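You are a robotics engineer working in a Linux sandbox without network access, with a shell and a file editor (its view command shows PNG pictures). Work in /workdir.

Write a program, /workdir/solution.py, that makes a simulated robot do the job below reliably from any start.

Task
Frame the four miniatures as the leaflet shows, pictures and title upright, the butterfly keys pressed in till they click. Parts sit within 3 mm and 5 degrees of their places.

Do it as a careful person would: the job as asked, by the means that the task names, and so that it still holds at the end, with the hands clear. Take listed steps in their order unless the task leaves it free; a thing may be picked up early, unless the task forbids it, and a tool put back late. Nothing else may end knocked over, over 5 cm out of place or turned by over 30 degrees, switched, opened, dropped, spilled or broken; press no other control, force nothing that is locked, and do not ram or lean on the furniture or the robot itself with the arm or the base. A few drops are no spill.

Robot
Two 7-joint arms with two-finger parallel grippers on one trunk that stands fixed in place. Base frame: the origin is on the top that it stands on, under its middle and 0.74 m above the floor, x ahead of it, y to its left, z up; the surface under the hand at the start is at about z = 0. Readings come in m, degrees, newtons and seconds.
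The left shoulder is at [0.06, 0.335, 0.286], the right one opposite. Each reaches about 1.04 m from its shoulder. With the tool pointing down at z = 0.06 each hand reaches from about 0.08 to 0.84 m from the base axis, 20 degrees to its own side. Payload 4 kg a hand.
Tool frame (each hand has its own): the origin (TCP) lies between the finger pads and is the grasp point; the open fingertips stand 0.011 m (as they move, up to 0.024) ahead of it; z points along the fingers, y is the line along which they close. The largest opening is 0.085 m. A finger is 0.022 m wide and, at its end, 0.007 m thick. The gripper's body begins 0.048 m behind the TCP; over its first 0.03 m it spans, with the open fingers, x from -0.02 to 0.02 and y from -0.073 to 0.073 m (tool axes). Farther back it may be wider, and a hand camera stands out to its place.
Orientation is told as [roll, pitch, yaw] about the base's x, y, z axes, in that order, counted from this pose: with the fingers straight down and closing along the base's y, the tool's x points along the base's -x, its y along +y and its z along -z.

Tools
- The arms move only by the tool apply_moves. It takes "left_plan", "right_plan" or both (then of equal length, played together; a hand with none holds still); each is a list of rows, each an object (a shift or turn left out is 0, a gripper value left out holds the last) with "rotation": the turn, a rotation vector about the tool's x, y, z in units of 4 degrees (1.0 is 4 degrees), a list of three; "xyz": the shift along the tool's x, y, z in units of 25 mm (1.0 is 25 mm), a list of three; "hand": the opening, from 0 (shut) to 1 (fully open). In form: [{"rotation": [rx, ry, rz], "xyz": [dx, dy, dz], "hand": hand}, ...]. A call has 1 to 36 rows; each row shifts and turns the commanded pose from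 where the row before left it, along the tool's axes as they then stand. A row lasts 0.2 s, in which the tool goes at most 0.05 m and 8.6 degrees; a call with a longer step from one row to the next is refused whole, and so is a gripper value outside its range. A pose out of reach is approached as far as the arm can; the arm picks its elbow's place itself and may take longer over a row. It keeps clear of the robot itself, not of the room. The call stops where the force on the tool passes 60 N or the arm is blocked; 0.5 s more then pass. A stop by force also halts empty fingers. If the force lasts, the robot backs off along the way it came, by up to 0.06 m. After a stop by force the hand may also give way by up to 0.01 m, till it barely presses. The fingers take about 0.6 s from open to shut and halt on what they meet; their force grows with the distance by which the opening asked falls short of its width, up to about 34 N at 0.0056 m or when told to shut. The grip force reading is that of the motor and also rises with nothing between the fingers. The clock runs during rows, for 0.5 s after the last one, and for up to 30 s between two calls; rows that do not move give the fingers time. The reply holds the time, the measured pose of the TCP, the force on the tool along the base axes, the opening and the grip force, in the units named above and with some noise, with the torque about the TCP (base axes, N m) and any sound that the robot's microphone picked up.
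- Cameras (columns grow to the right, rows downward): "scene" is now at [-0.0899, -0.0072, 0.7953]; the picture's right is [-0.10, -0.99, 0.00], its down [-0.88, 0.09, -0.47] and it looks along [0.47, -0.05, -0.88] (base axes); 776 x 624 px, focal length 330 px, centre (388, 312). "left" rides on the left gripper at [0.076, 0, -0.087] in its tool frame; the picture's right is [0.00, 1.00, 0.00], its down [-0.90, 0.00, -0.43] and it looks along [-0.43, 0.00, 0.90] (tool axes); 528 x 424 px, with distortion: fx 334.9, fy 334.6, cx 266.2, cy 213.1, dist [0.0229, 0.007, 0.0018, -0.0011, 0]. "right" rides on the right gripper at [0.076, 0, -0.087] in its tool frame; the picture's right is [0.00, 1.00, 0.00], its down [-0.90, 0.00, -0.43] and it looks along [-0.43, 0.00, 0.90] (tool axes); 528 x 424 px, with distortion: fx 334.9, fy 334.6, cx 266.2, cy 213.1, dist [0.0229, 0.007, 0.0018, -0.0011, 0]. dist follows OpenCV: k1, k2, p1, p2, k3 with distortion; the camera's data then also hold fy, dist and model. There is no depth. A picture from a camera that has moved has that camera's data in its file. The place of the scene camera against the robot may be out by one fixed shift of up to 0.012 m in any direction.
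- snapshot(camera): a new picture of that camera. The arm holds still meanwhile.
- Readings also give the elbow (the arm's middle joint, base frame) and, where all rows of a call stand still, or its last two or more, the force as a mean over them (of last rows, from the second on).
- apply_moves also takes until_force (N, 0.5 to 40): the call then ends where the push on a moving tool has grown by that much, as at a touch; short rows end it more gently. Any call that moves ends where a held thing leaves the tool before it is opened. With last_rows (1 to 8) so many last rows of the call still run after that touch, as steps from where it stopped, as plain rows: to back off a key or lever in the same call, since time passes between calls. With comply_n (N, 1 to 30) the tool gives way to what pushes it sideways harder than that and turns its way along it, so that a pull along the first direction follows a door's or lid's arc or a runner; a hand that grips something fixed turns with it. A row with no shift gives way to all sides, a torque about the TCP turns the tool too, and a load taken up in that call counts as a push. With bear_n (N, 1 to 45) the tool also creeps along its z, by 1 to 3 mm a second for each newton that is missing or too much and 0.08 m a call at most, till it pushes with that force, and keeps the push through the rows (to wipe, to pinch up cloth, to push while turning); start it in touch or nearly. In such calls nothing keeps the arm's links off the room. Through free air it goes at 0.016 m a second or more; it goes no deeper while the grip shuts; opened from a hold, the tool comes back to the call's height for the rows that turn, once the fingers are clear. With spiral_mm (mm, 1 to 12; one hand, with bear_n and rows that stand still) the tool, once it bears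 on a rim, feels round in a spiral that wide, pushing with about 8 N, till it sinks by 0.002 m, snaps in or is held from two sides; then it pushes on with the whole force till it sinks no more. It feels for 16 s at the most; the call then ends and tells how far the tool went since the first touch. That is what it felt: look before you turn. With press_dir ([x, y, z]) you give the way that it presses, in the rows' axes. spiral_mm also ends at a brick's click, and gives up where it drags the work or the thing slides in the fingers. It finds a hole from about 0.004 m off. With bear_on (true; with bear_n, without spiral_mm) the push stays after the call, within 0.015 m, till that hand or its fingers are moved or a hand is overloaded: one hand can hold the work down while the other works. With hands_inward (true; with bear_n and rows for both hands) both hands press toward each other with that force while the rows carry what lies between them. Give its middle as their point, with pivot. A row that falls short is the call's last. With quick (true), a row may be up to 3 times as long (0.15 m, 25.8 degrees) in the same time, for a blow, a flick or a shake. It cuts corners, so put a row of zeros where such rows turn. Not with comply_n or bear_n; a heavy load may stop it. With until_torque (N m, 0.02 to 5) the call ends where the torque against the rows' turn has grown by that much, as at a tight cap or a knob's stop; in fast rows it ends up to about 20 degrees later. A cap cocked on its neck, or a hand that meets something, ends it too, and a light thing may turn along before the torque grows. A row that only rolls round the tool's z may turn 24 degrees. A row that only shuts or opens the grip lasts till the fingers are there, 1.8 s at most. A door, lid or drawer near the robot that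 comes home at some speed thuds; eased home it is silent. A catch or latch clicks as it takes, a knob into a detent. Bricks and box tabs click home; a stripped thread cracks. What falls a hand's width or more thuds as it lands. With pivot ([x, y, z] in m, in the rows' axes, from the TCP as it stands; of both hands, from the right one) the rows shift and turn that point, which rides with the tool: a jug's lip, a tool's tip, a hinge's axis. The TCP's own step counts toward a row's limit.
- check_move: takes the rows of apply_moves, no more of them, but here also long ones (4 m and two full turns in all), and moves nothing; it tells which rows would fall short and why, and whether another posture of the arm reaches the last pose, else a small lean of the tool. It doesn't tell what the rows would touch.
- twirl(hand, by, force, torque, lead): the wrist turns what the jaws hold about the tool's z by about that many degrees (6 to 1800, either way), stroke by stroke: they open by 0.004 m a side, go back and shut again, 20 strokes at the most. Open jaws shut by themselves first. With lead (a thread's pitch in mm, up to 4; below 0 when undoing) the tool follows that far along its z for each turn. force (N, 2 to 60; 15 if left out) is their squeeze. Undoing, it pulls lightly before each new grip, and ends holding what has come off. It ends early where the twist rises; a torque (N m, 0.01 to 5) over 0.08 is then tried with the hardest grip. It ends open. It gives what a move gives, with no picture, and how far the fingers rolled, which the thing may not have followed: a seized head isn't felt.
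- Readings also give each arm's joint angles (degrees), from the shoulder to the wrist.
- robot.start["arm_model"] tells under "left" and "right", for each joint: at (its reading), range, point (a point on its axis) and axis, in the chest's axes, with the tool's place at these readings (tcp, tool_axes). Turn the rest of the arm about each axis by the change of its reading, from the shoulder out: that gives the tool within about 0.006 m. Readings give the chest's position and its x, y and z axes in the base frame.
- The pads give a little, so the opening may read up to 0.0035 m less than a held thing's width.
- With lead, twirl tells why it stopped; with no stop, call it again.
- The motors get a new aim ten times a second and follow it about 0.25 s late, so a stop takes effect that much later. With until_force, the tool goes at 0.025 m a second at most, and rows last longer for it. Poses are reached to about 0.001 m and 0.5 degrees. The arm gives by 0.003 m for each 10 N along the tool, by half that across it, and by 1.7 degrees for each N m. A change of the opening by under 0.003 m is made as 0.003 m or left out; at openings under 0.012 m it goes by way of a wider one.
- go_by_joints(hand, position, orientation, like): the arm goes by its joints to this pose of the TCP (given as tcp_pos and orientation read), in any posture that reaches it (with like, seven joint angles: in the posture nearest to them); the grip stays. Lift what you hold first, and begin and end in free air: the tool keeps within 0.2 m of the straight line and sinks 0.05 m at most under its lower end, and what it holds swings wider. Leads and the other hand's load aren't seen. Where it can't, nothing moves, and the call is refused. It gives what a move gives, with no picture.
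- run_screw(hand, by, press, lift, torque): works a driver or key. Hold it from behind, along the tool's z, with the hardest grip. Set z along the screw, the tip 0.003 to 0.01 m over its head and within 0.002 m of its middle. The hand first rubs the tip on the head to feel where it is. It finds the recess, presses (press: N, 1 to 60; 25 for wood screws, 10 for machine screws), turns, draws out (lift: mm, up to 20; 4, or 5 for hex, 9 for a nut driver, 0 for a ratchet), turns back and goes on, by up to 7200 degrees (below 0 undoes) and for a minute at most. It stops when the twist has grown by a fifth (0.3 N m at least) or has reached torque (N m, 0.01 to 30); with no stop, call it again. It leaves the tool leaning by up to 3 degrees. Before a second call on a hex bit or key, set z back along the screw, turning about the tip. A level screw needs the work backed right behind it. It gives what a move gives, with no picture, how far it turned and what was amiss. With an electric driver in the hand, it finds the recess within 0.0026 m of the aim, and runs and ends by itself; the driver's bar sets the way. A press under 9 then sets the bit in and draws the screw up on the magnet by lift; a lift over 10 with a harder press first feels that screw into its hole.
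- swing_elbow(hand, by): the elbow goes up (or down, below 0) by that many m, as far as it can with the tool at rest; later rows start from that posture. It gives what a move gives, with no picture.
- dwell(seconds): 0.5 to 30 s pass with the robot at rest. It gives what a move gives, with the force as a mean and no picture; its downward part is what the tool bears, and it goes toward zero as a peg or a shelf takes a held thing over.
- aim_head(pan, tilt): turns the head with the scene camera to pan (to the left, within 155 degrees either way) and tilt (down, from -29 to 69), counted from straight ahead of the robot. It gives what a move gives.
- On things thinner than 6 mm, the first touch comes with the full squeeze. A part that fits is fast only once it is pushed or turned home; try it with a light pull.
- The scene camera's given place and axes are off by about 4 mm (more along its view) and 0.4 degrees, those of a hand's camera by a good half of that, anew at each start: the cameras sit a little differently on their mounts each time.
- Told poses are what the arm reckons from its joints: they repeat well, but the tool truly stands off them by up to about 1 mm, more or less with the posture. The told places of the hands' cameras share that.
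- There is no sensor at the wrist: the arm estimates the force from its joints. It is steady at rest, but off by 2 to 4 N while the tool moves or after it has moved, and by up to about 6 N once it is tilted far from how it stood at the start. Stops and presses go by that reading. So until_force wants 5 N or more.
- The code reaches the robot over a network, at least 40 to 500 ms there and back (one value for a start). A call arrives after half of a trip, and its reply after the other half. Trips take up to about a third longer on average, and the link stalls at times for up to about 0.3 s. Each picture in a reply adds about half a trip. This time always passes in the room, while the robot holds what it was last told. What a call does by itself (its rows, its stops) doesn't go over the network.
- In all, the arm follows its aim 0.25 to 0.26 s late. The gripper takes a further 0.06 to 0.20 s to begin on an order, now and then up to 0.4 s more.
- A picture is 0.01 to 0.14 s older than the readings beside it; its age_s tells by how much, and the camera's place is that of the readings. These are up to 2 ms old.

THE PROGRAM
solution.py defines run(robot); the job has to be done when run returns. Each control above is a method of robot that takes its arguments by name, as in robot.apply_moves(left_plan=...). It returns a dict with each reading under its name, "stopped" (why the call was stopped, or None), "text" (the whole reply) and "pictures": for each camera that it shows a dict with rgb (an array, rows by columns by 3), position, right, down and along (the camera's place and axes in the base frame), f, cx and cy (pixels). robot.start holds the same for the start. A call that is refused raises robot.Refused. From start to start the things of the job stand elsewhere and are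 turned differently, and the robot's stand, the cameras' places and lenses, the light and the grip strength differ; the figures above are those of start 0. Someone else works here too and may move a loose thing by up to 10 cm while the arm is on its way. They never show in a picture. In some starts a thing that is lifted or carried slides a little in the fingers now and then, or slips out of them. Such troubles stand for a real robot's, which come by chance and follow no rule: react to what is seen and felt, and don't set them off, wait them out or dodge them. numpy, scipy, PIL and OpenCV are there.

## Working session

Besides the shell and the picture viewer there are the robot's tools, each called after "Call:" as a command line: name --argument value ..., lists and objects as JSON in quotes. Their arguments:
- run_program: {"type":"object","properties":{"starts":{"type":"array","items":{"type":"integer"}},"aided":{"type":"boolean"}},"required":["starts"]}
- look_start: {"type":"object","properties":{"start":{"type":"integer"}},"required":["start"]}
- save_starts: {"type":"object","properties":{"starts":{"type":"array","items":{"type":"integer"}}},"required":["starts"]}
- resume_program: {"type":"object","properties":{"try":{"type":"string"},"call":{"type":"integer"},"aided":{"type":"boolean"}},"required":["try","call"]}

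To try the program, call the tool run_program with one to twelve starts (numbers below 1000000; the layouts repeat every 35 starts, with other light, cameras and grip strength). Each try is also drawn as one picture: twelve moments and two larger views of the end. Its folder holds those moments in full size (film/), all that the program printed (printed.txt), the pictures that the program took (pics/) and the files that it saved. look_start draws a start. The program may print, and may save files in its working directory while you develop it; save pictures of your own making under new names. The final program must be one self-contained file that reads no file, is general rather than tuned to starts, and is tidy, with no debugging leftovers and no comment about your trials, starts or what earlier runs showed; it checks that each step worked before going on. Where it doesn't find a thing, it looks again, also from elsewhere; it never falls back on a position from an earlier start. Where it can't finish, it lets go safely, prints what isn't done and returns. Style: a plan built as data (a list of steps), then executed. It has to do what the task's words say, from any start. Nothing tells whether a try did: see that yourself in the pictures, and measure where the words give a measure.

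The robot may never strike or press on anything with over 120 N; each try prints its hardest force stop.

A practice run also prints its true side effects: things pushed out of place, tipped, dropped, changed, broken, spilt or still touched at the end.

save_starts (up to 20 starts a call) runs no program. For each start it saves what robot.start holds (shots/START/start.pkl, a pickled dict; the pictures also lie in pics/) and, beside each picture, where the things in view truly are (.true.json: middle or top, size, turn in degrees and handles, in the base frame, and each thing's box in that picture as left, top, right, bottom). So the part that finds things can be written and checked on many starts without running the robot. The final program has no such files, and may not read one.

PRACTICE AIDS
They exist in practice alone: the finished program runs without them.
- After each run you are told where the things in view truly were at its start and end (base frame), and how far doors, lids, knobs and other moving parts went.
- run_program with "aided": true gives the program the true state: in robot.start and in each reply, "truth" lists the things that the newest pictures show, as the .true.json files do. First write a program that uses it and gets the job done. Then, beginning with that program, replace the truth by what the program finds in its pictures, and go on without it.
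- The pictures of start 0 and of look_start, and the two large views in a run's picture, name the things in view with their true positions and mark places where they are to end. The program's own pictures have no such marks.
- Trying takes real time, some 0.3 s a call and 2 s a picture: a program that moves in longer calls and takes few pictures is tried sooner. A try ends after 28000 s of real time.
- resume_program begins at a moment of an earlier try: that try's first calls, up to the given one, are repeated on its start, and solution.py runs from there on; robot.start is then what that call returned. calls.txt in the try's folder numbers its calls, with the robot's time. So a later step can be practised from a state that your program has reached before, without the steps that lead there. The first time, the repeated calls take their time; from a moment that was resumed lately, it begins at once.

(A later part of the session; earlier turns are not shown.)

```bash
cd /workdir && cat parts/f_motion.py parts/g_telling.py
```

```text
# ---------------------------------------------------------------- moving

class Trouble(Exception):
    """A step went wrong; it may be tried again."""


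def tool_in(reading, hand):
    return pose(*(1000 * np.array(reading[f'{hand}_tcp_pos'])), *reading[f'{hand}_orientation']) @ DOWN


class Arms:
    """The robot's controls in mm and poses.  One hand works while the other is parked."""

    def __init__(self, robot):
        self.robot, self.reading = robot, robot.start
        self.camera = {hand: inv(tool_in(robot.start, hand)) @ told_pose(robot.start['pictures'][hand])
                       for hand in HANDS}
        self.room = None
        self.hand = None    # the one at work
        self.aim = None     # its commanded pose, from which rows count
        self.load = None    # (kind, the tool's pose in the part's frame) of what it holds
        self.width = None   # of what it holds
        self.fallen = []    # where the part that last slipped out of the fingers may be
        self.heard = ''

    @property
    def tool(self):
        return tool_in(self.reading, self.hand)

    @property
    def opening(self):
        return 1000 * self.reading[f'{self.hand}_grip_width']

    @property
    def joints(self):
        return {hand: np.array(self.reading[f'{hand}_joint angles']) for hand in HANDS}

    @property
    def balls(self):
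        return np.vstack([hand_balls(self.opening)] + ([load_balls(*self.load)] if self.load else []))

    def look(self):
        view = View(self.robot.snapshot(camera=self.hand)['pictures'][self.hand], self.tool @ self.camera[self.hand])
        for corners in finger_solids(self.opening):
            view.hide(carry(self.tool, corners))
        view.hide(carry(self.room.leaflet, LEAFLET))
        return view

    def note(self, reply):
        """Takes in a reply; tells whether the call was stopped."""
        before, self.reading = self.tool, reply
        if reply['stopped']:
            self.aim = self.tool
        self.heard += str(reply.get('heard', ''))
        if self.load and (self.opening < self.width - 4 or 'left the tool' in str(reply['stopped'])):
            kind, self.load, self.aim = self.load[0], None, self.tool
            way = math.dist(before[:2, 3], self.tool[:2, 3]) + 1
            self.fallen = [Part(kind, between(self.tool, before, min(back / way, 1)), lost=True)
                           for back in np.arange(50, way + 100, 120)]
            raise Trouble(f'the {kind.name} slipped out of the fingers')
        if 'leant on' in reply['text']:
            self.aim = self.tool
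            raise Trouble('the arm touched something')
        return bool(reply['stopped'])

    def play(self, rows, **options):
        return self.note(self.robot.apply_moves(**{f'{self.hand}_plan': rows}, **options))

    def move(self, *poses, stride=30.0, opening=None, again=True, **options):
        """Goes straight through these poses; tells whether it was stopped on the way."""
        rows, path = [], [self.aim]
        for goal in poses:
            distance, angle = apart(path[-1], goal)
            for left in range(max(1, math.ceil(distance / stride), math.ceil(angle / 6)), 0, -1):
                now, then = path[-1], between(path[-1], goal, 1 / left)
                rows.append({'xyz': ((inv(now) @ then)[:3, 3] / 25).tolist(),
                             'rotation': (turn_between(now, then) / 4).tolist()})
                path.append(then)
        if opening is not None:
            rows[0]['hand'] = min(1.0, opening / FULL_OPENING)
        for first in range(0, len(rows), 36):
            stopped = self.play(rows[first:first + 36], **options)
            fell_short = 'out of reach' in self.reading['text']
            if stopped:
                if 'as much as was asked' in self.reading['stopped'] and not fell_short:
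                    self.aim = nearest_on(path[first:first + 37], self.tool[:3, 3])
                return True
            if fell_short:
                self.aim = self.tool
                if again:
                    return self.move(poses[-1], stride=stride / 2, again=False, **options)
                if apart(self.tool, poses[-1])[0] > 2:
                    raise Trouble('the arm cannot get there')
                return False
        self.aim = path[-1]
        return False

    def feel(self, *poses, force=8.0):
        """Goes slowly through these poses; tells whether it met something."""
        return self.move(*poses, stride=3.0, until_force=force)

    def bear(self, force, **options):
        """Presses straight down with this force."""
        self.play([{'xyz': [0, 0, 0]}] * 3, bear_n=force, press_dir=(-self.tool[2, :3]).tolist(), **options)
        self.aim = self.tool

    def set_fingers(self, opening):
        self.play([{'hand': float(np.clip(opening / FULL_OPENING, 0, 1))}, {'xyz': [0, 0, 0]}])

    def rise(self, height=SAFE_HEIGHT + 6):
        """Lifts the hand straight up till it and its load are this far above the bench."""
        missing = height - (moved_balls(self.tool, self.balls) @ (0, 0, 1, -1)).min()
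        if missing > 3:
            self.move(raised(self.aim, min(missing, 12)), raised(self.aim, missing), stride=15)

    def travel(self, goal, joints=None):
        """Takes the working hand through free air to a pose."""
        if joints is None:
            joints = self.room.posture(self.hand, [goal], self.balls)[1]
        if joints is None:
            raise Trouble('a pose is out of reach')
        self.rise()
        for lift in (0, 30, 120, 240):
            stops = self.room.route(self.hand, (self.tool, self.joints[self.hand]), (goal, joints), self.balls, lift)
            try:
                for T, like in stops or ():
                    orientation = Rotation.from_matrix((T @ DOWN)[:3, :3]).as_euler('xyz', degrees=True)
                    if self.note(self.robot.go_by_joints(hand=self.hand, position=(T[:3, 3] / 1000).tolist(),
                                                         orientation=orientation.tolist(), like=like.tolist())):
                        raise Trouble('the arm was stopped on its way')
                    self.aim = T
            except self.robot.Refused:
                continue
            if stops:
                return
        raise Trouble('there is no free way for the arm')

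    def easiest(self, options, balls):
        """Of several (hand, poses, cost), the hand, poses and first joint angles that take the least effort."""
        best = (math.inf, None)
        for hand, poses, cost in options:
            cost += 3 * (hand != self.hand)
            effort, joints = self.room.posture(hand, poses, balls) if cost < best[0] else (0, None)
            if joints is not None:
                cost += effort + abs(joints - self.joints[hand]).max() / 60
                best = min(best, (cost, (hand, poses, joints)), key=lambda choice: choice[0])
        if best[1] is None:
            raise Trouble('neither hand can get there')
        return best[1]

    def survey_from(self, point, height):
        """Two pictures of a point's surroundings, taken side by side by the hand that gets there best."""
        aims = [(tilt, pose(*point, yaw=yaw) @ pose(pitch=tilt) @ pose(z=height) @ DOWN)
                for tilt in (10, 25, -10, 40) for yaw in range(0, 360, 45)]
        hand, (first, second), joints = self.easiest([(hand, [T @ pose(y=-25), T @ pose(y=25)], abs(tilt - 10) / 8)
                                                      for tilt, T in aims for hand in HANDS], hand_balls(FULL_OPENING))
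        self.use(hand)
        self.open_wide()
        self.travel(first, joints)
        views = [self.look()]
        self.move(second)
        return views + [self.look()]

    def open_wide(self):
        if self.opening < FULL_OPENING - 5:
            self.rise()
            self.set_fingers(FULL_OPENING)

    def park(self):
        if self.hand:
            self.travel(*self.room.parked[self.hand])
        self.hand = None

    def use(self, hand):
        if hand != self.hand:
            self.park()
            self.hand = hand
            self.aim = self.tool


# ---------------------------------------------------------------- making things out

def blankness(view, T, start, end):
    """How bright a stretch of the plate's line of lettering is against the brass beside it."""
    along = np.arange(start, end, 0.4)
    line, beside = (view.brightness(T, along, across, PLATE.height).mean()
                    for across in (np.arange(-2, 2.1, 0.5), (-6, -5, 5, 6)))
    return line / (beside + 1)


def shows_peg_holes(view, T):
    """Whether a moulding on its side has two dark dots, as far apart as the pegs, on its face towards y."""
    face = view.brightness(T @ pose(y=MOULDING.height / 2, roll=90), np.arange(-85, 86), np.arange(13, 20), 0)
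    darkest = cv2.blur(face, (3, 3)).min(axis=0)
    return np.maximum(darkest[:-100], darkest[100:]).min() < 0.68 * np.median(face)


def upright(view, kind, T):
    """The pose turned so that its y points to the top of the picture, the title or a moulding on its side."""
    def sky(T):
        across, band = np.arange(-24, 25, 2.0), np.arange(12, 25, 2.0)
        upper, lower = (view.brightness(T, across, side * band, MINIATURE.height).mean() for side in (1, -1))
        return upper - lower

    def word_gap(T):
        return blankness(view, T, -7.6, -6)

    if kind.shape is MINIATURE:
        return max(quarter_turns(T), key=sky)
    if kind in TUMBLED_MOULDINGS:
        facing = T @ pose(yaw=180 * (carry(inv(T), view.pose[:3, 3])[1] < 0))
        return facing @ pose(yaw=180 * shows_peg_holes(view, facing))
    return max((T, T @ pose(yaw=180)), key=word_gap) if kind is TITLE else T


def has_pins(view, T):
    """Whether something stands out from a moulding at both places of the pins."""
    def contrast(place):
        pin, beside = (view.sample(view.tones, view.project(carry(T @ place, points)))
                       for points in (box((-1.5, 0, 1.5), (-1.5, 0, 1.5), (24, 27, 30)),
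                                      box((-16, -12, 12, 16), (-2, 0, 2), [MOULDING.height])))
        return np.percentile(np.linalg.norm(pin - np.median(beside, axis=0), axis=1), 80)

    return bool(min(contrast(place) for _, place in PINS) > 0.2)


def likely_poses(view, kind, centre, half, floor, least):
    step, turn = max(1.0, kind.shape.radius / 50), min(10, round(300 / kind.shape.radius))
    yaws = range(0, kind.period, turn)
    found = sweep(view, kind.shape, kind.colour, pose(*centre, floor), (half, half), step, yaws, 3)
    return [T for score, T in found if score > least]


def right_face(view, kind, sighting):
    """Whether a flat plate shows its holes, and its lettering or its bare back as this kind does."""
    return (kind.shape is not PLATE or sighting.seen < 0.75
            or (blankness(view, sighting.pose, -26, 26) > 0.94) == kind.tumbled
            and refine([view], HOLES, sighting.pose, (0.5, 0.5, 0.05, 0.02, 0.02, 0.5), ()).support > 0.3)


def genuine(view, kind, sighting, least=None):
    """Whether a sighting has the edges, the colour, all the sides and the face of this kind of part."""
    return (sighting.support > (least or (0.68 if kind.name == KEYS.name else 0.56))
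            and sighting.seen > 0.75 * kind.tumbled
            and colour_share(view, kind.shape, kind.colour, sighting.pose) > 0.35
            and weakest_side(view, kind.shape, sighting.pose) > 0.22
            and right_face(view, kind, sighting))


def distinct(found, obstacles=()):
    """The (kind, sighting) pairs, likeliest first, without those that overlap a likelier one."""
    def likelihood(pair):
        kind, sighting = pair
        underside, ground = ground_under(kind.shape, sighting.pose, obstacles, 2)
        level_and_free = lean_of(sighting.pose) < 0.5 and (underside > ground - 4).all()
        return (sighting.support + 0.1 * level_and_free - 0.04 * kind.tumbled
                - 0.08 * (kind.shape in (KEY_ON_END, PLATE_ON_SIDE)))

    kept = []
    for kind, sighting in sorted(found, key=likelihood, reverse=True):
        face = carry(sighting.pose, kind.shape.face[::5])
        if all((better.shape.depth(carry(inv(seen.pose), face)) > -2).mean() < 0.15 for better, seen in kept):
            kept.append((kind, sighting))
    return kept


def ground_under(prism, T, obstacles, margin=0.0):
    """The heights of points on a prism's underside, and of the obstacles that reach `margin` beneath them."""
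    points = carry(T, np.vstack([prism.feet[::2], prism.face[::12] * (1, 1, 0)]))
    ground = np.zeros(len(points))
    for obstacle, P in obstacles:
        if math.dist(P[:2, 3], T[:2, 3]) < prism.radius + obstacle.radius:
            over = obstacle.depth(carry(inv(P), points)) > margin
            ground[over] = np.maximum(ground[over], P[2, 3] + obstacle.height)
    return points[:, 2], ground


def lying(view, prism, guess):
    """The fit of a part that lies on the bench.  One with mitred ends is also sought along its length."""
    fit = refine([view], prism, guess)
    reach = {MOULDING: 20, MOULDING_ON_LONG_SIDE: 40}.get(prism)
    if not reach or fit.support < 0.5:
        return fit
    return max((refine([view], prism, fit.pose @ pose(x), rings=()) for x in range(-reach, reach + 1, 4)),
               key=lambda sighting: sighting.support)


def resting(views, prism, guess, obstacles):
    """The fit of a part that lies on some of the obstacles, or None."""
    fit = refine(views, prism, refine(views[:1], prism, guess, ASKEW).pose, ASKEW)
    underside, ground = ground_under(prism, fit.pose, obstacles)
    if fit.seen < 0.8 or not ground.any() or abs((underside - ground).min()) > 11 or underside.min() < -4:
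        return None
    if np.ptp(ground) == 0 and ground[0] > BOARD.height + 5:
        return refine(views, prism, pose(*fit.pose[:2, 3], ground[0], yaw=yaw_of(fit.pose)), rings=(3,))
    return fit


def spot(views, kinds, centre, half, frame, supports=(), guesses=()):
    """The parts of these kinds, as (kind, sighting), that lie round `centre` beside the frame or on a support."""
    found = []
    for kind, floor in itertools.product(kinds, (0, 12, 26, 37) if supports else (0,)):
        for T in [*guesses, *likely_poses(views[0], kind, centre, half, floor, 0.45)]:
            if floor == 0 and not ground_under(kind.shape, T, frame, 6)[1].any():
                found.append((kind, lying(views[0], kind.shape, T), None))
            if ground_under(kind.shape, T, supports, -3)[1].max() > max(0, floor - 5):
                found.append((kind, resting(views, kind.shape, T, supports), 0.78 if kind.tumbled else None))
    found = [(kind, fit) for kind, fit, least in found if fit and genuine(views[0], kind, fit, least)]
    shapes = [kind.shape for kind in kinds] + [prism for prism, _ in frame]
    return distinct(found, [(prism, P) for prism, P in supports if prism not in shapes])


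def solve_camera(views, tools, rough):
    """A hand camera's true pose on its tool and the board's pose, from pictures of the pegs."""
    centres, pixels = np.array([carry(T, (0, 0, 5)) for T in PEGS]), []
    for view in views:
        [(_, back)] = sweep(view, BOARD, 'black', raised(rough, -BOARD.height), (40, 40), 2, range(-4, 5, 2))
        pegs = refine([view], Group((PEG, T) for T in PEGS), raised(back, BOARD.height),
                      (6, 6, 8, 1, 1, 3), (4, 8), (0, -6, 6))
        if pegs.support < 0.6:
            raise Trouble('the pegs are not to be seen')
        pixels.append(view.project(carry(pegs.pose, centres)))

    def misses(x):
        points = carry(rough @ pose(x[6], x[7], yaw=x[8]), centres)
        errors = [(view.pixels(carry(inv(view.pose @ pose(*x[:6])), points)) - at)[view.shows(at)].ravel()
                  for view, at in zip(views, pixels)]
        return np.concatenate([np.concatenate(errors) / 0.25, x / (4, 4, 5, 0.4, 0.4, 0.4, 30, 30, 5)])

    x = least_squares(misses, np.zeros(9)).x
    return inv(tools[0]) @ views[0].pose @ pose(*x[:6]), rough @ pose(x[6], x[7], yaw=x[8])


def held_pose(view, kind, expected, tool):
    """A held part's pose.  The jaws fix it across; between them it may have slid down or swung."""
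    jaws = pose(yaw=90 * round(yaw_of(inv(expected) @ tool @ DOWN) / 90))
    shape, guess = Group([(IN_HAND[kind.shape], inv(jaws))]), expected @ jaws
    across, twist = (0.1, 0.03) if kind is KEYS else (2, 1.0)
    starts = [(pose(x), (2, 0.1, 0.1)) for x in (0, -2, 2, -4, 4)]
    starts += [(pose(z=z), (0.03, 2, 0.03)) for z in (0, -2, -3.5, -5)]
    if kind is not KEYS:
        starts += [(pose(x, 0, z, pitch=pitch), (6, 5, 10))
                   for x in (0, -4, 4) for z in (0, -4) for pitch in (0, -5, 5)]

    def likelihood(sighting):
        slip = inv(guess) @ sighting.pose
        along, _, down = abs(slip[:3, 3])
        return sighting.support - 0.04 * max(0, along - 1) - 0.015 * down - 0.03 * lean_of(slip)

    best = max((refine([view], shape, guess @ start, (along, across, down, 0.1, swing, twist), (1.5,))
                for start, (along, down, swing) in starts), key=likelihood)
    return replace(best, pose=best.pose @ inv(jaws))
```

```bash
cd /workdir && sed -n 1,300p parts/h_job.py
```

```text
# ---------------------------------------------------------------- the job

@dataclass(eq=False)
class Place:
    """One part's place in the finished frame."""
    name: str
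    kind: Kind
    seat: np.ndarray    # in the board's frame
    pinned: bool = False


class Job:
    def __init__(self, robot):
        self.robot, self.arms = robot, Arms(robot)
        self.board = {}             # its pose as each hand's camera measures it
        self.scene_shift = pose()   # corrects the scene camera's told place
        self.loose = []             # the parts that lie about
        self.struck_off = []        # parts taken off that list; nothing is laid down where they were
        self.filled = []            # the places that have their part
        self.failed = []            # tool poses at which a grip went wrong
        self.clue = None            # where a part was last expected in vain
        self.upset = set()          # names of the kinds of which one may have tumbled
        self.roll_axis = (1, 0, 0)  # a tumbled key or plate is always rolled the same way round

    # ---- the bench

    def scene_view(self):
        picture = self.robot.snapshot(camera='scene')['pictures']['scene']
        return View(picture, self.scene_shift @ told_pose(picture))

    @staticmethod
    def find_leaflet(view, bench):
        """The score and the pose of the leaflet's foot, sought behind the frame."""
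        return sweep(view, LEAFLET_FOOT, 'paper', bench @ pose(y=240), (150, 90), 3, range(-20, 21, 2))[0]

    def find_frame(self):
        """Finds the frame and the leaflet, which stands at its top, roughly; parks the arms."""
        arms, view = self.arms, self.scene_view()
        [(back_score, back)] = sweep(view, BOARD, 'black', pose(400), (250, 400), 4, range(0, 90, 5))
        sides = quarter_turns(refine([view], BOARD, back, rings=()).pose)
        leaflet_score, leaflet, bench = max(((*self.find_leaflet(view, T), T) for T in sides), key=lambda side: side[0])
        arms.room = Room(raised(bench, BOARD.height), leaflet)
        arms.room.mind(arms.joints)
        for hand in HANDS:
            arms.use(hand)
            arms.park()
            arms.room.mind(arms.joints)
        if back_score < 1.0 or leaflet_score < 0.6:
            raise Trouble('the frame back or the leaflet does not show well')

    def calibrate(self, hand):
        """Finds how the hand's camera really sits, and the board's pose, from two opposite views of the pegs."""
        arms, rough = self.arms, self.arms.room.board
        arms.use(hand)
        pairs = [[rough @ pose(yaw=yaw + turn) @ pose(-25, 0, 175, pitch=tilt) @ DOWN for turn in (0, 180)]
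                 for tilt in (0, 10) for yaw in (0, 90, 180, 270)]

        def effort(pair):
            (first, a), (second, b) = (arms.room.posture(hand, [T], arms.balls) for T in pair)
            if a is None or b is None:
                return math.inf
            return (first + second + (abs(a - arms.joints[hand]).max() + abs(a - b).max()) / 100
                    + 20 * sum(np.allclose(T, F) for T in pair for F in self.failed))

        views, tools = [], []
        for T in min(pairs, key=effort):
            self.failed.append(T)
            arms.travel(T)
            views.append(arms.look())
            tools.append(arms.tool)
        arms.camera[hand], self.board[hand] = solve_camera(views, tools, rough)
        self.failed.clear()
        if len(self.board) == 1:
            self.scene_shift = pose(*(self.board[hand][:2, 3] - rough[:2, 3]))
            arms.room.board, arms.room.leaflet = self.board[hand], self.scene_shift @ arms.room.leaflet

    def overviews(self):
        """Yields pictures of the bench: the scene camera's, then the parked hands' of what the arms hide from it."""
        self.arms.park()
        view, room = self.scene_view(), self.arms.room
        _, room.leaflet = self.find_leaflet(view, room.bench)
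        yield view
        for hand in sorted(HANDS, key=lambda hand: -SIDE[hand] * room.board[1, 3]):
            self.arms.use(hand)
            self.arms.open_wide()
            self.arms.travel(*room.parked[hand])
            yield self.arms.look()

    def like(self, kind):
        return [part for part in self.loose if part.kind.name == kind.name]

    def missing(self, kind):
        return max(0, sum(place.kind is kind and place not in self.filled for place in PLACES) - len(self.like(kind)))

    def list_parts(self, view):
        """Adds the missing parts that show in an overview to the list of loose parts."""
        room = self.arms.room
        view.hide(carry(room.bench, JIG_BASE.corners), 1)
        view.hide(carry(room.leaflet, LEAFLET), 1)
        for part in self.loose + self.struck_off:
            view.hide(carry(part.pose, part.kind.shape.corners), 1)
        for kind, step, turn, least in SURVEY:
            for score, T in sweep(view, kind.shape, kind.colour, room.bench @ pose(y=25), (500, 340), step,
                                  range(0, kind.period, turn), self.missing(kind)) if self.missing(kind) else ():
                if score > least:
                    self.loose.append(Part(kind, refine([view], kind.shape, T, (4, 4, 0.05, 0.02, 0.02, 15), ()).pose))
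                    view.hide(carry(T, kind.shape.corners), 1)

    def survey(self):
        for view in self.overviews():
            self.list_parts(view)
            if not any(self.missing(place.kind) for place in PLACES):
                return

    def ways_to_lie(self, kind):
        return WAYS_TO_LIE.get(kind.name, [kind]) if kind.name in self.upset else [kind]

    def remember(self, view, kind, sighting):
        """Puts a part that a hand's camera has seen on the list, in place of older notes of it."""
        part = Part(kind, sighting.pose)
        self.struck_off = [old for old in self.struck_off if math.dist(old.pose[:2, 3], part.pose[:2, 3]) > 40]
        for old in self.like(kind):
            distance = math.dist(old.pose[:2, 3], part.pose[:2, 3])
            if distance < 20:
                self.loose.remove(old)
                part.pinned = old.pinned
            if distance < 3 and old.sure:
                part.kind, part.sure = old.kind, True
        if sighting.seen > 0.75:
            part.pinned = has_pins(view, part.pose) if kind is MOULDINGS else None
            part.pose = upright(view, kind, part.pose)
        if part.kind in TUMBLED_KEYS + TUMBLED_TITLES and part.pose[:3, 0] @ self.roll_axis < 0:
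            part.pose = part.pose @ pose(yaw=180)
        self.loose.append(part)
        return part

    def inspect(self, sought):
        """Renews the list of loose parts from a hand's picture; returns those like `sought` that show well."""
        view, centre = self.arms.look(), sought.pose[:2, 3].copy()
        for part in self.loose:
            near = math.dist(part.pose[:2, 3], centre) < part.kind.shape.radius + 80
            if near and part is not sought and not part.askew:
                sighting = refine([view], part.kind.shape, part.pose, rings=(3,))
                if sighting.support > 0.6 and sighting.seen > 0.4:
                    part.pose = sighting.pose
        self.struck_off.append(sought)
        found = spot([view], self.ways_to_lie(sought.kind), centre, 125, self.frame(), guesses=[sought.pose])
        parts = [(self.remember(view, kind, sighting), sighting) for kind, sighting in found]
        self.loose = [part for part in self.loose if part is not sought]
        return [part for part, sighting in parts if sighting.seen > 0.75]

    def scan(self, place, centre):
        """Looks round a point for a place's part, however it lies; tells whether one turned up."""
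        kind, known = place.kind, len(self.loose) + len(self.filled)
        self.upset.add(kind.name)
        views = self.arms.survey_from((*centre, 10), 110 + kind.shape.radius / 2)
        if self.sits(views, place):
            self.filled.append(place)
        seats = [(self.board[self.arms.hand] @ full.seat)[:2, 3] for full in self.filled if full.kind is kind]
        for way, sighting in spot(views, self.ways_to_lie(kind), centre, 100, self.frame(), self.obstacles()):
            if all(math.dist(sighting.pose[:2, 3], seat) > 8 for seat in seats):
                self.remember(views[0], way, sighting)
        return len(self.loose) + len(self.filled) > known

    def trace_lost(self, place):
        """Looks where a part was dropped or disturbed."""
        clues = [part.pose[:2, 3] for part in self.loose if part.lost]
        self.loose = [part for part in self.loose if not part.lost]
        for self.clue in clues:
            if self.scan(place, self.clue):
                return

    def searches(self, place):
        """Looks ever wider for a missing part, and yields after each look."""
        if not self.missing(place.kind):
            # All are known but none suits, so their pins need another look.
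            for part in self.like(place.kind):
                part.pinned = None
            yield True
        for view in self.overviews():
            self.list_parts(view)
            yield True
        grid = box((0, -170, 170, -340, 340, -510, 510), (-215, -55, 105, 265), [0])
        points = list(carry(self.arms.room.bench, grid)[:, :2])
        if self.clue is not None:
            points = [self.clue] + sorted(points, key=lambda point: math.dist(point, self.clue))
        for point in points:
            with contextlib.suppress(Trouble):
                self.scan(place, point)
            yield True

    def frame(self):
        """The jig and the frame as it now stands, as (prism, pose)."""
        room = self.arms.room
        return ([(prism, room.bench) for prism in (JIG_BASE, JIG_RIM, BOARD)]
                + [(place.kind.shape, room.board @ place.seat) for place in self.filled])

    def obstacles(self, but=None):
        return self.frame() + [(part.kind.shape, part.pose) for part in self.loose if part is not but]

    def free_spots(self, kind, near, but=None):
        """Poses in which a part can lie on the bench with room for the fingers, the roomy and near ones first."""
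        bench, radius = self.arms.room.bench, kind.shape.radius
        obstacles = self.obstacles(but) + [(part.kind.shape, part.pose) for part in self.struck_off]
        outline = kind.shape.points[::max(1, len(kind.shape.points) // 24)]
        step, turn = (20, 30) if radius > 100 else (40, 90)
        grid = carry(bench, box(range(-400, 401, step), range(-175, 175, 45), [0]))
        tight = []
        for point, yaw in itertools.product(sorted(grid[:, :2], key=lambda point: math.dist(point, near)),
                                            range(0, 360, turn)):
            T = pose(*point, yaw=yaw)
            rim = carry(T, outline)
            if rim[:, 0].min() > 150 and np.all(abs(carry(inv(bench), rim)[:, :2]) < (440, 190)):
                room = min((-prism.depth(carry(inv(P), rim)).max() for prism, P in obstacles
                            if math.dist(point, P[:2, 3]) < prism.radius + radius + 40), default=40)
                if room >= 40:
                    yield T
                elif room > 18:
                    tight.append(T)
        yield from tight

    def room_for_hand(self, T, opening, but):
        """Whether a hand that leans low over the bench at pose T is clear of all that lies there."""
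        balls = moved_balls(T, hand_balls(opening))
        balls = balls[balls[:, 2] - balls[:, 3] < 42]
        x, y, _ = carry(inv(self.arms.room.bench), balls[:, :3]).T
        return (abs(x).max() < 440 and y.max() < 215
                and all((prism.depth(carry(inv(P), balls[:, :3])) < -balls[:, 3]).all()
                        for prism, P in self.obstacles(but)))

    # ---- taking a part

    def grasp_for(self, part, seat, but=None, anyhow=False):
        options = grips(part, self.obstacles(but or part), self.failed, anyhow)
        return choose_grasp(self.arms.room, part, options, seat, self.arms.joints, self.arms.hand)

    def onward(self, part, place, but=None):
        """A grasp that takes a part to its seat or, if it has tumbled, rolls it over; or None."""
        if not part.kind.tumbled:
            return self.grasp_for(part, self.arms.room.board @ place.seat, but)
        for T in itertools.islice(self.free_spots(part.kind, part.pose[:2, 3], but or part), 40):
            T = rolled(part.kind, T)
            grasp = self.grasp_for(part, T, but)
            if grasp and self.room_for_hand(T @ grasp.tool, grasp.opening, but or part):
                return replace(grasp, stopover=T)
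        return None

    def plan_grasp(self, part, place):
        """The grasp that takes the part on or, where that is awkward, to a stopover; None if it is out of reach."""
        grasp = None if part.askew else self.onward(part, place)
        if not grasp or grasp.cost > 22:
            for T in itertools.islice(self.free_spots(part.kind, part.pose[:2, 3], part), 0, 120, 3):
                first = self.grasp_for(part, T, anyhow=True)
                if first and grasp and first.cost + 8 > grasp.cost:
                    break
                if first and self.onward(Part(part.kind, T @ pose(yaw=first.turn)), place, part):
                    return replace(first, stopover=T @ pose(yaw=first.turn))
        return grasp

    def candidates(self, place):
        return [part for part in self.like(place.kind) if part.pinned in (None, place.pinned)]

    def select(self, place):
        """The loose part that suits this place best, with an eye on the places still to fill."""
        parts = self.candidates(place)
        urgent = [part for part in parts if part.askew or part.kind.tumbled or part.pinned]
        if urgent or len(parts) == 1:
            return (urgent or parts)[-1]
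        places = [place] + [p for p in PLACES if p is not place and p not in self.filled
                            and (p.kind, p.pinned) == (place.kind, place.pinned)]
        grasps = [[self.onward(part, p) for part in parts] for p in places[:len(parts)]]
        return parts[linear_sum_assignment([[grasp.cost if grasp else 60 for grasp in row] for row in grasps])[1][0]]

    def approach(self, place):
        """Brings a hand over a part for this place and looks at it; returns the part and the grasp.

        Returns None if the part turns out to sit in its place."""
        arms, searches, part, clear = self.arms, self.searches(place), None, []
        self.trace_lost(place)
        for _ in range(30):
            while place not in self.filled and not self.candidates(place):
                if not next(searches, False):
                    raise Trouble(f'no {place.kind.name} is to be found within reach')
            if place in self.filled:
                return None
            part = part or self.select(place)
            grasp = self.plan_grasp(part, place)
            if grasp is None:
                self.loose.remove(part)
                self.struck_off.append(part)
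                part = None
                continue
            look = part.pose @ grasp.tool @ pose(*part.kind.look)
            if (part in clear and grasp.hand == arms.hand and np.less(apart(arms.tool, look), (30, 25)).all()
                    and abs(grasp.joints - arms.joints[arms.hand]).max() < 60):
                return part, grasp
            arms.use(grasp.hand)
            arms.open_wide()
            self.failed.append(part.pose @ grasp.tool)
            arms.travel(look, grasp.joints)
```

```bash
cd /workdir && sed -n 300,600p parts/h_job.py
```

```text
            arms.travel(look, grasp.joints)
            self.failed.pop()
            if part.askew:
                return part, grasp
            expected, clear = part.pose[:2, 3], self.inspect(part)
            near = [p for p in self.candidates(place) if math.dist(p.pose[:2, 3], expected) < 130]
            part = min(near, key=lambda p: math.dist(p.pose[:2, 3], expected), default=None)
            if not clear:
                self.clue = expected
        raise Trouble(f'no {place.kind.name} could be made out from near')

    def check_before_grip(self, part):
        """Measures the part once more from just above it."""
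        view, sigma = self.arms.look(), (3, 3, 0.3, 1, 1, 3) if part.askew else LYING
        fits = [(way, refine([view], way.shape, part.pose, sigma)) for way in self.ways_to_lie(part.kind)]
        found = distinct((way, sighting) for way, sighting in fits
                         if sighting.support > (0.45 if way.shape is PLATE else 0.55)
                         and right_face(view, way, sighting) and np.less(apart(sighting.pose, part.pose), (4, 8)).all())
        if not found:
            part.lost = part.askew
            raise Trouble(f'the {part.kind.name} is no longer where it was')
        kind, part.pose = found[0][0], found[0][1].pose
        if kind is not part.kind and not part.sure:
            part.kind, part.sure = kind, True
            raise Trouble(f'the {kind.name} lies on another face than it seemed')

    def pick(self, part, grasp):
        """Grips the part and lifts it."""
        arms, kind = self.arms, part.kind

        def over(height):
            return part.pose @ pose(z=height) @ grasp.tool

        self.failed.append(over(0))
        if apart(arms.tool, over(0))[1] > 25:
            arms.travel(over(100), arms.room.posture(arms.hand, [over(100), over(0)], arms.balls)[1])
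        arms.move(over(kind.shape.height + 14), opening=grasp.opening)
        self.check_before_grip(part)
        arms.feel(over(kind.shape.height + 4), over(0))
        part.lost = True
        if math.dist(arms.tool[:3, 3], over(0)[:3, 3]) > 2:
            raise Trouble(f'the fingers met something beside the {kind.name}')
        arms.set_fingers(0)
        if not -3.5 < arms.opening - grasp.width < 2:
            arms.set_fingers(grasp.opening)
            raise Trouble(f'the fingers did not close on the {kind.name}')
        self.failed.pop()
        self.loose.remove(part)
        error = inv(over(0)) @ arms.tool
        arms.load = (kind, grasp.tool @ pose(error[0, 3], 0, error[2, 3], pitch=turn_between(pose(), error)[1]))
        arms.width, arms.heard, self.clue = arms.opening, '', None
        arms.rise()

    def let_go(self, away):
        """Opens the fingers a little and draws them back in this direction."""
        arms = self.arms
        arms.load = None
        arms.set_fingers(arms.width + 5)
        arms.move(*(pose(*np.multiply(away, distance)) @ arms.aim for distance in (12, 35)), stride=12)

    def lay_down(self, spots):
        """Lays the held part on the bench, in the first of these poses that the hand can reach."""
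        arms, (kind, held) = self.arms, self.arms.load
        for T in spots:
            above = raised(T @ held, SAFE_HEIGHT + 6)
            joints = arms.room.posture(arms.hand, [above, T @ held], arms.balls)[1]
            if joints is not None:
                arms.travel(above, joints)
                arms.move(raised(T @ held, 30))
                arms.feel(raised(T @ held, -8), force=6)
                doubtful = abs(arms.tool[2, 3] - (T @ held)[2, 3]) > 5
                self.loose.append(Part(kind, pose(*T[:2, 3], yaw=yaw_of(T)), lost=doubtful))
                self.roll_axis = T[:3, 0]
                return self.let_go(-arms.tool[:3, 2])
        raise Trouble(f'there is no room to lay the {kind.name} down')

    # ---- putting it in

    def landmarks(self, place, mouldings=False):
        """The bare pegs, and if wanted the other mouldings, as shapes with their poses on the board."""
        sides = [p for p in self.filled + [place] * mouldings if p.kind is MOULDINGS]
        return ([(PEG, T) for T in PEGS if all(math.dist(T[:2, 3], side.seat[:2, 3]) > 55 for side in sides)]
                + [(MOULDING_TOP, side.seat) for side in sides if mouldings and side is not place])

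    def target(self, place):
        """What is measured to find a place, as a shape in the frame of its seat."""
        if place.kind is KEYS:
            return RECESS
        if place.kind is TITLE:
            marks = [(MOULDING_TOP, BOTTOM.seat)] + [(pin, BOTTOM.seat @ T) for pin, T in PINS]
        else:
            marks = self.landmarks(place)
        return Group((shape, inv(place.seat) @ T) for shape, T in marks)

    def measure(self, place):
        """Measures the held part and its seat in one picture; returns the seat."""
        arms, (kind, held) = self.arms, self.arms.load
        view = arms.look()
        part = held_pose(view, kind, arms.tool @ inv(held), arms.tool)
        if part.support < 0.45 or apart(part.pose, arms.tool @ inv(held))[1] > 12:
            raise Trouble(f'the {kind.name} is not square in the fingers')
        arms.load = (kind, inv(part.pose) @ arms.tool)
        view.hide(carry(part.pose, kind.shape.corners))
        sigma = (3, 3, 0.05, 0.02, 0.02, 0.1) if kind is KEYS else (3, 3, 0.3, 0.1, 0.1, 1)
        seat = refine([view], self.target(place), self.board[arms.hand] @ place.seat, sigma, (2, 4))
        if seat.support < 0.4:
            raise Trouble(f'the place of the {place.name} cannot be made out')
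        return seat.pose

    def insert(self, seat):
        """Lowers the held part into its seat, feeling round if it catches; tells whether it went in."""
        arms, (kind, held) = self.arms, self.arms.load

        def standing():
            return carry(inv(seat) @ arms.tool @ inv(held), (0, 0, 0))[2] - kind.stop

        aside = pose(y=-2.5) if kind is MOULDINGS else pose()
        arms.move(raised(seat @ aside @ held, min(kind.hover[2], kind.entry + 20)))
        arms.feel(raised(seat @ aside @ held, kind.entry + 4), raised(seat @ held, kind.entry + 3),
                  raised(seat @ held, kind.stop or -6))
        if 1.7 < standing() < kind.entry + 5:
            arms.bear(15, spiral_mm=4)
        if kind is TITLE and standing() < 3.5:
            arms.feel(raised(arms.aim, -10), force=15)
        return standing() < (2.4 if kind.shape is MINIATURE else 3.5)

    def sits(self, views, place):
        """Whether the pictures show the place's part within 3 mm and 5 degrees of its seat, the right way up."""
        kind, board = place.kind, self.board[self.arms.hand]
        marks = refine(views, Group(self.landmarks(place, mouldings=True)), board, (3, 3, 0.3, 0.1, 0.1, 0.7), (2, 4))
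        seat = (marks.pose if marks.support > 0.45 else board) @ place.seat
        found = refine(views, kind.shape, raised(seat, 0.5), (3, 3, 0.5, 0.2, 0.2, 3))
        error = inv(seat) @ upright(views[0], kind, found.pose)
        shift, turn = math.hypot(*error[:2, 3]), apart(error, pose())[1]
        if kind.shape is MINIATURE:
            # Down in its pocket it has less play than this, and none of the black back shows within its outline.
            if shift > 2.2 or turn > 1.3 or colour_share(views[0], MINIATURE, 'black', found.pose) > 0.06:
                return False
        return found.seen > 0.7 and genuine(views[0], kind, found, 0.55) and max(shift, error[2, 3]) < 3 and turn < 5

    def take(self, place):
        """Gets a part for the place into a hand so that it can be fitted; returns the grasp, or None if it sits."""
        for _ in range(8):
            plan = self.approach(place)
            if plan is None:
                return None
            part, grasp = plan
            self.pick(part, grasp)
            if grasp.stopover is None:
                return grasp
            self.lay_down([grasp.stopover])
        raise Trouble(f'the {place.kind.name} cannot be gripped so that it reaches its place')

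    def fit(self, place):
        """Takes a part to its place in the frame and sees that it sits there."""
        arms, kind, grasp = self.arms, place.kind, self.take(place)
        if grasp is None:
            return
        turn = pose(yaw=grasp.turn)
        poses = seating_poses(kind, self.board[arms.hand] @ place.seat @ turn, grasp.tool)
        joints = arms.room.posture(arms.hand, poses, hand_balls(grasp.opening))[1]
        for _ in range(2):
            arms.travel(poses[0], joints)
            seat = self.measure(place) @ turn
            if self.insert(seat):
                break
        else:
            raise Trouble(f'the {kind.name} does not go in')
        self.loose.append(Part(kind, seat, lost=True))
        self.let_go((0, 0, 1))
        arms.move(poses[2], opening=FULL_OPENING)
        if not self.sits([arms.look()], place):
            raise Trouble(f'the {kind.name} does not sit in its place')
        self.loose.pop()
        self.filled.append(place)

    def press(self, place):
        """Presses a key in with the shut fingers, harder and harder, till it clicks."""
        arms = self.arms
        if place not in self.filled:
            self.fit(place)
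        if 'snap' not in arms.heard:
            tops = {hand: self.board[hand] @ raised(place.seat, KEY.height + fingertip(0)) for hand in HANDS}
            pushes = [(hand, tops[hand] @ pose(yaw=spin) @ DOWN) for hand in HANDS for spin in (90, 270, 0, 180)]
            options = [(hand, [raised(T, 22), T], 0) for hand, T in pushes]
            hand, (above, T), joints = arms.easiest(options, hand_balls(0))
            arms.use(hand)
            arms.set_fingers(0)
            arms.travel(above, joints)
            for force in (22, 38):
                if 'snap' not in arms.heard:
                    arms.feel(raised(T, -32), force=force)
            if 'snap' not in arms.heard:
                arms.bear(45)
            arms.move(above)
        if 'snap' not in arms.heard:
            self.upset.add(KEYS.name)
            self.filled.remove(place)
            self.loose.append(Part(TUMBLED_KEYS[0], raised(self.board[arms.hand] @ place.seat, 1)))
            raise Trouble('the key does not click; it has to come out again')

    def review(self):
        """Looks over the frame, from nearer where a part does not show well; what has come loose is fitted anew."""
        arms, amiss = self.arms, []
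        for place in PLACES:
            if place not in self.filled:
                self.fit(place)
        views = arms.survey_from(arms.room.board[:3, 3] + (0, 0, 15), 190)
        for place in PLACES:
            if not any(self.sits([view], place) for view in views):
                seat = arms.room.board @ place.seat
                views = arms.survey_from(seat[:3, 3], 110 + place.kind.shape.radius / 2) + views[:2]
                if not any(self.sits([view], place) for view in views[:2]):
                    amiss.append(place)
        for place in amiss:
            if place in PICTURES + [NAMEPLATE]:
                self.filled.remove(place)
                self.loose.append(Part(place.kind, arms.room.board @ place.seat, lost=True))
        if amiss:
            raise Trouble('not seen in place: ' + ', '.join(place.name for place in amiss))

    # ---- carrying out the plan

    def free_hand(self):
        """Gets the working hand empty and into free air after something went wrong."""
        arms = self.arms
        self.loose, arms.fallen = self.loose + arms.fallen, []
        if arms.load:
            self.lay_down(self.free_spots(arms.load[0], arms.tool[:2, 3]))
        if arms.hand:
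            arms.rise()

    def attempt(self, step):
        """Carries out a step, trying again after trouble; tells whether it got done."""
        for _ in range(step.tries):
            try:
                self.free_hand()
                step.action(self, *step.arguments)
                return True
            except (Trouble, self.robot.Refused, ValueError, cv2.error) as trouble:
                print(f'{step.title}: {trouble}')
        return False

    def stand_clear(self):
        self.free_hand()
        self.arms.park()


@dataclass(frozen=True)
class Step:
    title: str
    action: object
    arguments: tuple = ()
    tries: int = 3


BOTTOM = Place('pinned moulding', MOULDINGS, pose(0, -96), pinned=True)
PICTURES = [Place(MINIATURES[colour].name, MINIATURES[colour], pose(x, y))
            for colour, x, y in (('green', -36, 36), ('yellow', 36, 36), ('red', -36, -36), ('blue', 36, -36))]
SIDES = [Place(f'{name} moulding', MOULDINGS, pose(yaw=turn) @ BOTTOM.seat)
         for name, turn in (('right', 90), ('top', 180), ('left', 270))]
CORNERS = [Place(f'{name} key', KEYS, pose(yaw=turn) @ pose(96.2, 96.2, 12.5, yaw=-45))
           for name, turn in (('top right', 0), ('top left', 90), ('bottom left', 180), ('bottom right', 270))]
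NAMEPLATE = Place('title plate', TITLE, raised(BOTTOM.seat, MOULDING.height))
PLACES = PICTURES + [BOTTOM] + SIDES + CORNERS + [NAMEPLATE]


def fitting(place):
    return Step(f'fit the {place.name}', Job.fit, (place,), tries=8)


def pressing(place):
    return Step(f'press the {place.name}', Job.press, (place,), tries=6)


PLAN = [
    Step('find the frame', Job.find_frame),
    *(Step(f'set up the {hand} camera', Job.calibrate, (hand,)) for hand in HANDS),
    Step('find the parts', Job.survey),
    *(fitting(place) for place in PICTURES + [BOTTOM] + SIDES),
    *(step for place in CORNERS for step in (fitting(place), pressing(place))),
    fitting(NAMEPLATE),
    Step('look over the frame', Job.review, tries=6),
]


def run(robot):
    job, left = Job(robot), list(PLAN)
    try:
        while left and job.attempt(left[0]):
            left.pop(0)
    finally:
        job.attempt(Step('stand clear', Job.stand_clear))
        print('Not done: ' + '; '.join(step.title for step in left) if left else 'The miniatures are framed.')
```

```bash
cd /workdir && cat dev/util.py && cat dev/hooks.py && ls runs/026_start126 && ls runs/026_start126/pics | head -50
```

```text
import sys,json,pickle,glob,os,time
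sys.path.insert(0,'/workdir/dev')
import numpy as np,cv2
np.set_printoptions(precision=2,suppress=True,linewidth=200)
import src as S
from src import *
def loadpic(f):
    p=json.load(open(f[:-4]+'.json')); p['rgb']=cv2.imread(f)[...,::-1].copy(); return p
def vec(T):
    return np.r_[T[:3,3],Rotation.from_matrix(T[:3,:3]).as_euler('xyz',degrees=True)]
def truth(s):
    T={}
    for f in glob.glob(f'/workdir/shots/{s}/pics/*.true.json'):
        for t in json.load(open(f))['things']: T[(t['name'],tuple(t['centre']))]=t
    return list(T.values())
def tpose(t):
    return pose(t['centre'][0]*1000,t['centre'][1]*1000,t['foot_top_z'][0]*1000,yaw=t['yaw']+(45 if 'key' in t['name'] else 0))
def overlay(view,items,scale=2,crop=None):
    im=cv2.resize(view.image[...,::-1].astype(np.uint8),None,fx=scale,fy=scale,interpolation=cv2.INTER_CUBIC)
    m=cv2.resize(view.free,None,fx=scale,fy=scale,interpolation=cv2.INTER_NEAREST)
    cs,_=cv2.findContours(m,cv2.RETR_LIST,cv2.CHAIN_APPROX_SIMPLE); cv2.drawContours(im,cs,-1,(255,0,255),1)
    for shape,T,col in items:
        P,_,w=shape.edges(carry(inv(T),view.pose[:3,3]))
        for p in (view.project(carry(T,P))+.5)*scale-.5: cv2.circle(im,(int(round(p[0])),int(round(p[1]))),1 if scale>1 else 0,col,-1)
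    if crop is not None:
        (x,y),r=crop; x=int(x*scale);y=int(y*scale); r=int(r*scale)
        im=cv2.copyMakeBorder(im,r,r,r,r,0)[max(y,0):max(y,0)+2*r,max(x,0):max(x,0)+2*r]
    return im
def montage(ims,cols,f='/tmp/m.png'):
    h=max(i.shape[0] for i in ims); w=max(i.shape[1] for i in ims)
    W=np.zeros((h*((len(ims)+cols-1)//cols),w*cols,3),np.uint8)
    for i,im in enumerate(ims): W[h*(i//cols):h*(i//cols)+im.shape[0],w*(i%cols):w*(i%cols)+im.shape[1]]=im
    cv2.imwrite(f,W)
def mkshape(spec):
    if isinstance(spec,str): return getattr(S,spec)
    if isinstance(spec,tuple): return Round(*spec[1])
    return Group((mkshape(m),T) for m,T in spec)
class Run:
    """A try's folder: its calls, pictures (by hook call number) and fits."""
    def __init__(s,name):
        s.dir='/workdir/runs/'+name; s.log=pickle.load(open(s.dir+'/log.pkl','rb')); s.fits=pickle.load(open(s.dir+'/fits.pkl','rb'))
        snaps=[(n,kw['camera']) for n,name,kw,r in s.log if name=='snapshot']
        files=sorted(f for f in glob.glob(s.dir+'/pics/*.png') if not os.path.basename(f).startswith('000'))
        files.sort(key=lambda f:int(os.path.basename(f).split('_')[0]))
        s.file=dict(zip([n for n,c in snaps][::-1],files[::-1]))
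    def view(s,fit):
        v=View(loadpic(s.file[fit['n']]),fit['cam']); v.free=np.unpackbits(fit['free'])[:v.free.size].reshape(v.free.shape).copy(); return v
    def reading(s,n):
        return [r for m,name,kw,r in s.log if m<=n and isinstance(r,dict) and 'left_tcp_pos' in r][-1]
    def tool(s,n):
        h=[kw['camera'] for m,name,kw,r in s.log if m==n][0]; r=s.reading(n)
        return pose(*(1000*np.array(r[h+'_tcp_pos'])),*r[h+'_orientation'])@DOWN
def crops(R,items,r=70,scale=3,cols=4,f='/tmp/m.png'):
    """items: (call n, base point or None)"""
    ims=[]
    for n,pt in items:
        fs=[q for q in R.fits if n in q['ns']]
        v=View(loadpic(R.file[n]),fs[0]['cams'][fs[0]['ns'].index(n)] if fs else told_pose(loadpic(R.file[n])))
        c=v.project(np.array([pt],float))[0] if pt is not None else (264,212)
        im=overlay(v,[],scale,(c,r)).copy(); cv2.putText(im,str(n),(4,18),0,0.6,(255,255,255),2); ims.append(im)
    if f: montage(ims,cols,f)
    return ims
def truths(R,n,name):
    r=[r for m,nm,kw,r in R.log if m==n][0]
    return [(t['centre'],t['yaw'],t['tilt'],t['foot_top_z']) for t in r.get('truth',[]) if name in t['name']]
def kind_of(t):
    n=t['name']
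    if 'key' in n: return S.KEYS
    if 'plate' in n: return S.TITLE
    if 'mould' in n: return S.MOULDINGS
    for c,k in S.MINIATURES.items():
        if 'mini' in n and c in n: return k
def pictures(names,who=None):
    """(run, n, view, truth list) for each hand picture that has a fit."""
    for name in names:
        R=Run(name); done=set(); L={n:(nm,kw,r) for n,nm,kw,r in R.log}
        for f in R.fits:
            if f['n'] in done or L[f['n']][1].get('camera') not in('left','right') or (who and f['who'] not in who): continue
            done.add(f['n']); yield R,f['n'],R.view(f),L[f['n']][2].get('truth',[]),f['who']
# ======== development hooks (not part of the final program)
import pickle as _pickle, time as _time, traceback as _tb, builtins as _bi, sys as _sys
_LOG=[]; _TXT=[]
def _vec(T): return np.round(np.r_[T[:3,3],Rotation.from_matrix(T[:3,:3]).as_euler('xyz',degrees=True)],2).tolist()
def _log(*a): _TXT.append(' '.join(str(x) for x in a))
def print(*a): _log('>>',*a); _bi.print(*a)
class _Rec:
    def __init__(s,robot): s._r=robot; s.start=robot.start; s.Refused=robot.Refused; s.n=0; s.keep('start',{},robot.start)
    def keep(s,name,kw,r):
        r=dict(r); r['pictures']={k:{a:b for a,b in p.items() if a!='rgb'} for k,p in (r.get('pictures') or {}).items()}; _LOG.append((s.n,name,kw,r))
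    def __getattr__(s,name):
        def call(**kw):
            s.n+=1; t=_time.time()
            if s.n>600: raise RuntimeError('too many calls')
            try: r=getattr(s._r,name)(**kw)
            except s._r.Refused as e:
                _LOG.append((s.n,name,kw,str(e))); _log(s.n,name,'REFUSED',e); raise
            s.keep(name,kw,r)
            h=kw.get('hand') or ('left' if 'left_plan' in kw else 'right')
            if 'time_s' in r and name!='snapshot':
                extra={k:v for k,v in r.items() if not k.startswith(('left','right','chest','head','time','text','pictures','truth','stopped'))}
                opt={k:v for k,v in kw.items() if k in('until_force','bear_n','spiral_mm')}
                _log(s.n,name[:5],h[0],opt or '','t',r['time_s'],np.round(np.array(r[h+'_tcp_pos'])*1000,1).tolist(),r[h+'_orientation'],'F',r[h+'_wrist_force'],'w',round(r[h+'_grip_width']*1000,1),r[h+'_finger_force'],np.round(r[h+'_joint angles']).astype(int).tolist(),(r['stopped'] or '').replace('the force on the tool changed by as much as was asked; the commanded pose now lies on the row\'s line, as far along as the tool got','touch'),extra or '')
            else: _log(s.n,name,kw.get('camera',''))
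            return r
        return call
_refine=refine
_vinit=View.__init__
def _vi(s,*a,**k): _vinit(s,*a,**k); s.n=_LOG[-1][0]
View.__init__=_vi
_NAMES={id(v):k for k,v in list(globals().items()) if isinstance(v,(Prism,Round))}
_NAMES.update({id(IN_HAND[MOULDING]):'MOULDING',id(IN_HAND[KEY]):'KEY'})
def _spec(s):
    return _NAMES.get(id(s)) or ([(_spec(m),T) for m,T in s.members] if isinstance(s,Group) else ('round',s.rings))
_SEEN=[]
def _who():
    f=_sys._getframe(2)
    return f.f_code.co_qualname.split('.<locals>')[0].split('.')[-1]
def refine(views,shape,guess,*a,**k):
    view=views[-1]; s=_refine(views,shape,guess,*a,**k); _SEEN.append(dict(n=view.n,cam=view.pose,free=np.packbits(view.free),shape=_spec(shape),guess=guess,args=a,kw=k,pose=s.pose,support=s.support,seen=s.seen,who=_who(),ns=[v.n for v in views],cams=[v.pose for v in views]))
    if _SEEN[-1]['who']!='held_pose': _log('     fit',_SEEN[-1]['who'],_NAMES.get(id(shape),'group'),_vec(s.pose),'d',_vec(inv(guess)@s.pose),'sup %.2f seen %.2f'%(s.support,s.seen))
    return s
_held=held_pose
def held_pose(view,kind,expected,tool):
    s=_held(view,kind,expected,tool); _log('     fit held',kind.name,_vec(s.pose),'d',_vec(inv(expected)@s.pose),'sup %.2f seen %.2f'%(s.support,s.seen)); return s
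_run=run
def run(robot):
    t=_time.time(); rec=_Rec(robot)
    try: _run(rec)
    except Exception: _log(_tb.format_exc()); print('CRASH',repr(_sys.exc_info()[1]),[(f.lineno,f.name) for f in _tb.extract_tb(_sys.exc_info()[2])][-4:])
    finally:
        last=[r for _,_,_,r in _LOG if isinstance(r,dict) and 'time_s' in r][-1]
        _bi.print('calls',rec.n,'sim',last['time_s'],'real',round(_time.time()-t))
        open('log.txt','w').write('\n'.join(_TXT)+'\n'); _pickle.dump(_LOG,open('log.pkl','wb')); _pickle.dump(_SEEN,open('fits.pkl','wb'))
calls.txt
film
film.png
fits.pkl
log.pkl
log.txt
pics
printed.txt
solution.py
000_left.json
000_left.png
000_right.json
000_right.png
000_scene.json
000_scene.png
001_scene.json
001_scene.png
007_left.json
007_left.png
010_left.json
010_left.png
016_right.json
016_right.png
019_right.json
019_right.png
023_scene.json
023_scene.png
025_right.json
025_right.png
029_left.json
029_left.png
032_left.json
032_left.png
034_left.json
034_left.png
041_left.json
041_left.png
048_left.json
048_left.png
051_scene.json
051_scene.png
053_right.json
053_right.png
056_left.json
056_left.png
059_left.json
059_left.png
061_left.json
061_left.png
063_left.json
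063_left.png
066_left.json
066_left.png
068_left.json
068_left.png
070_left.json
070_left.png
073_left.json
073_left.png
```

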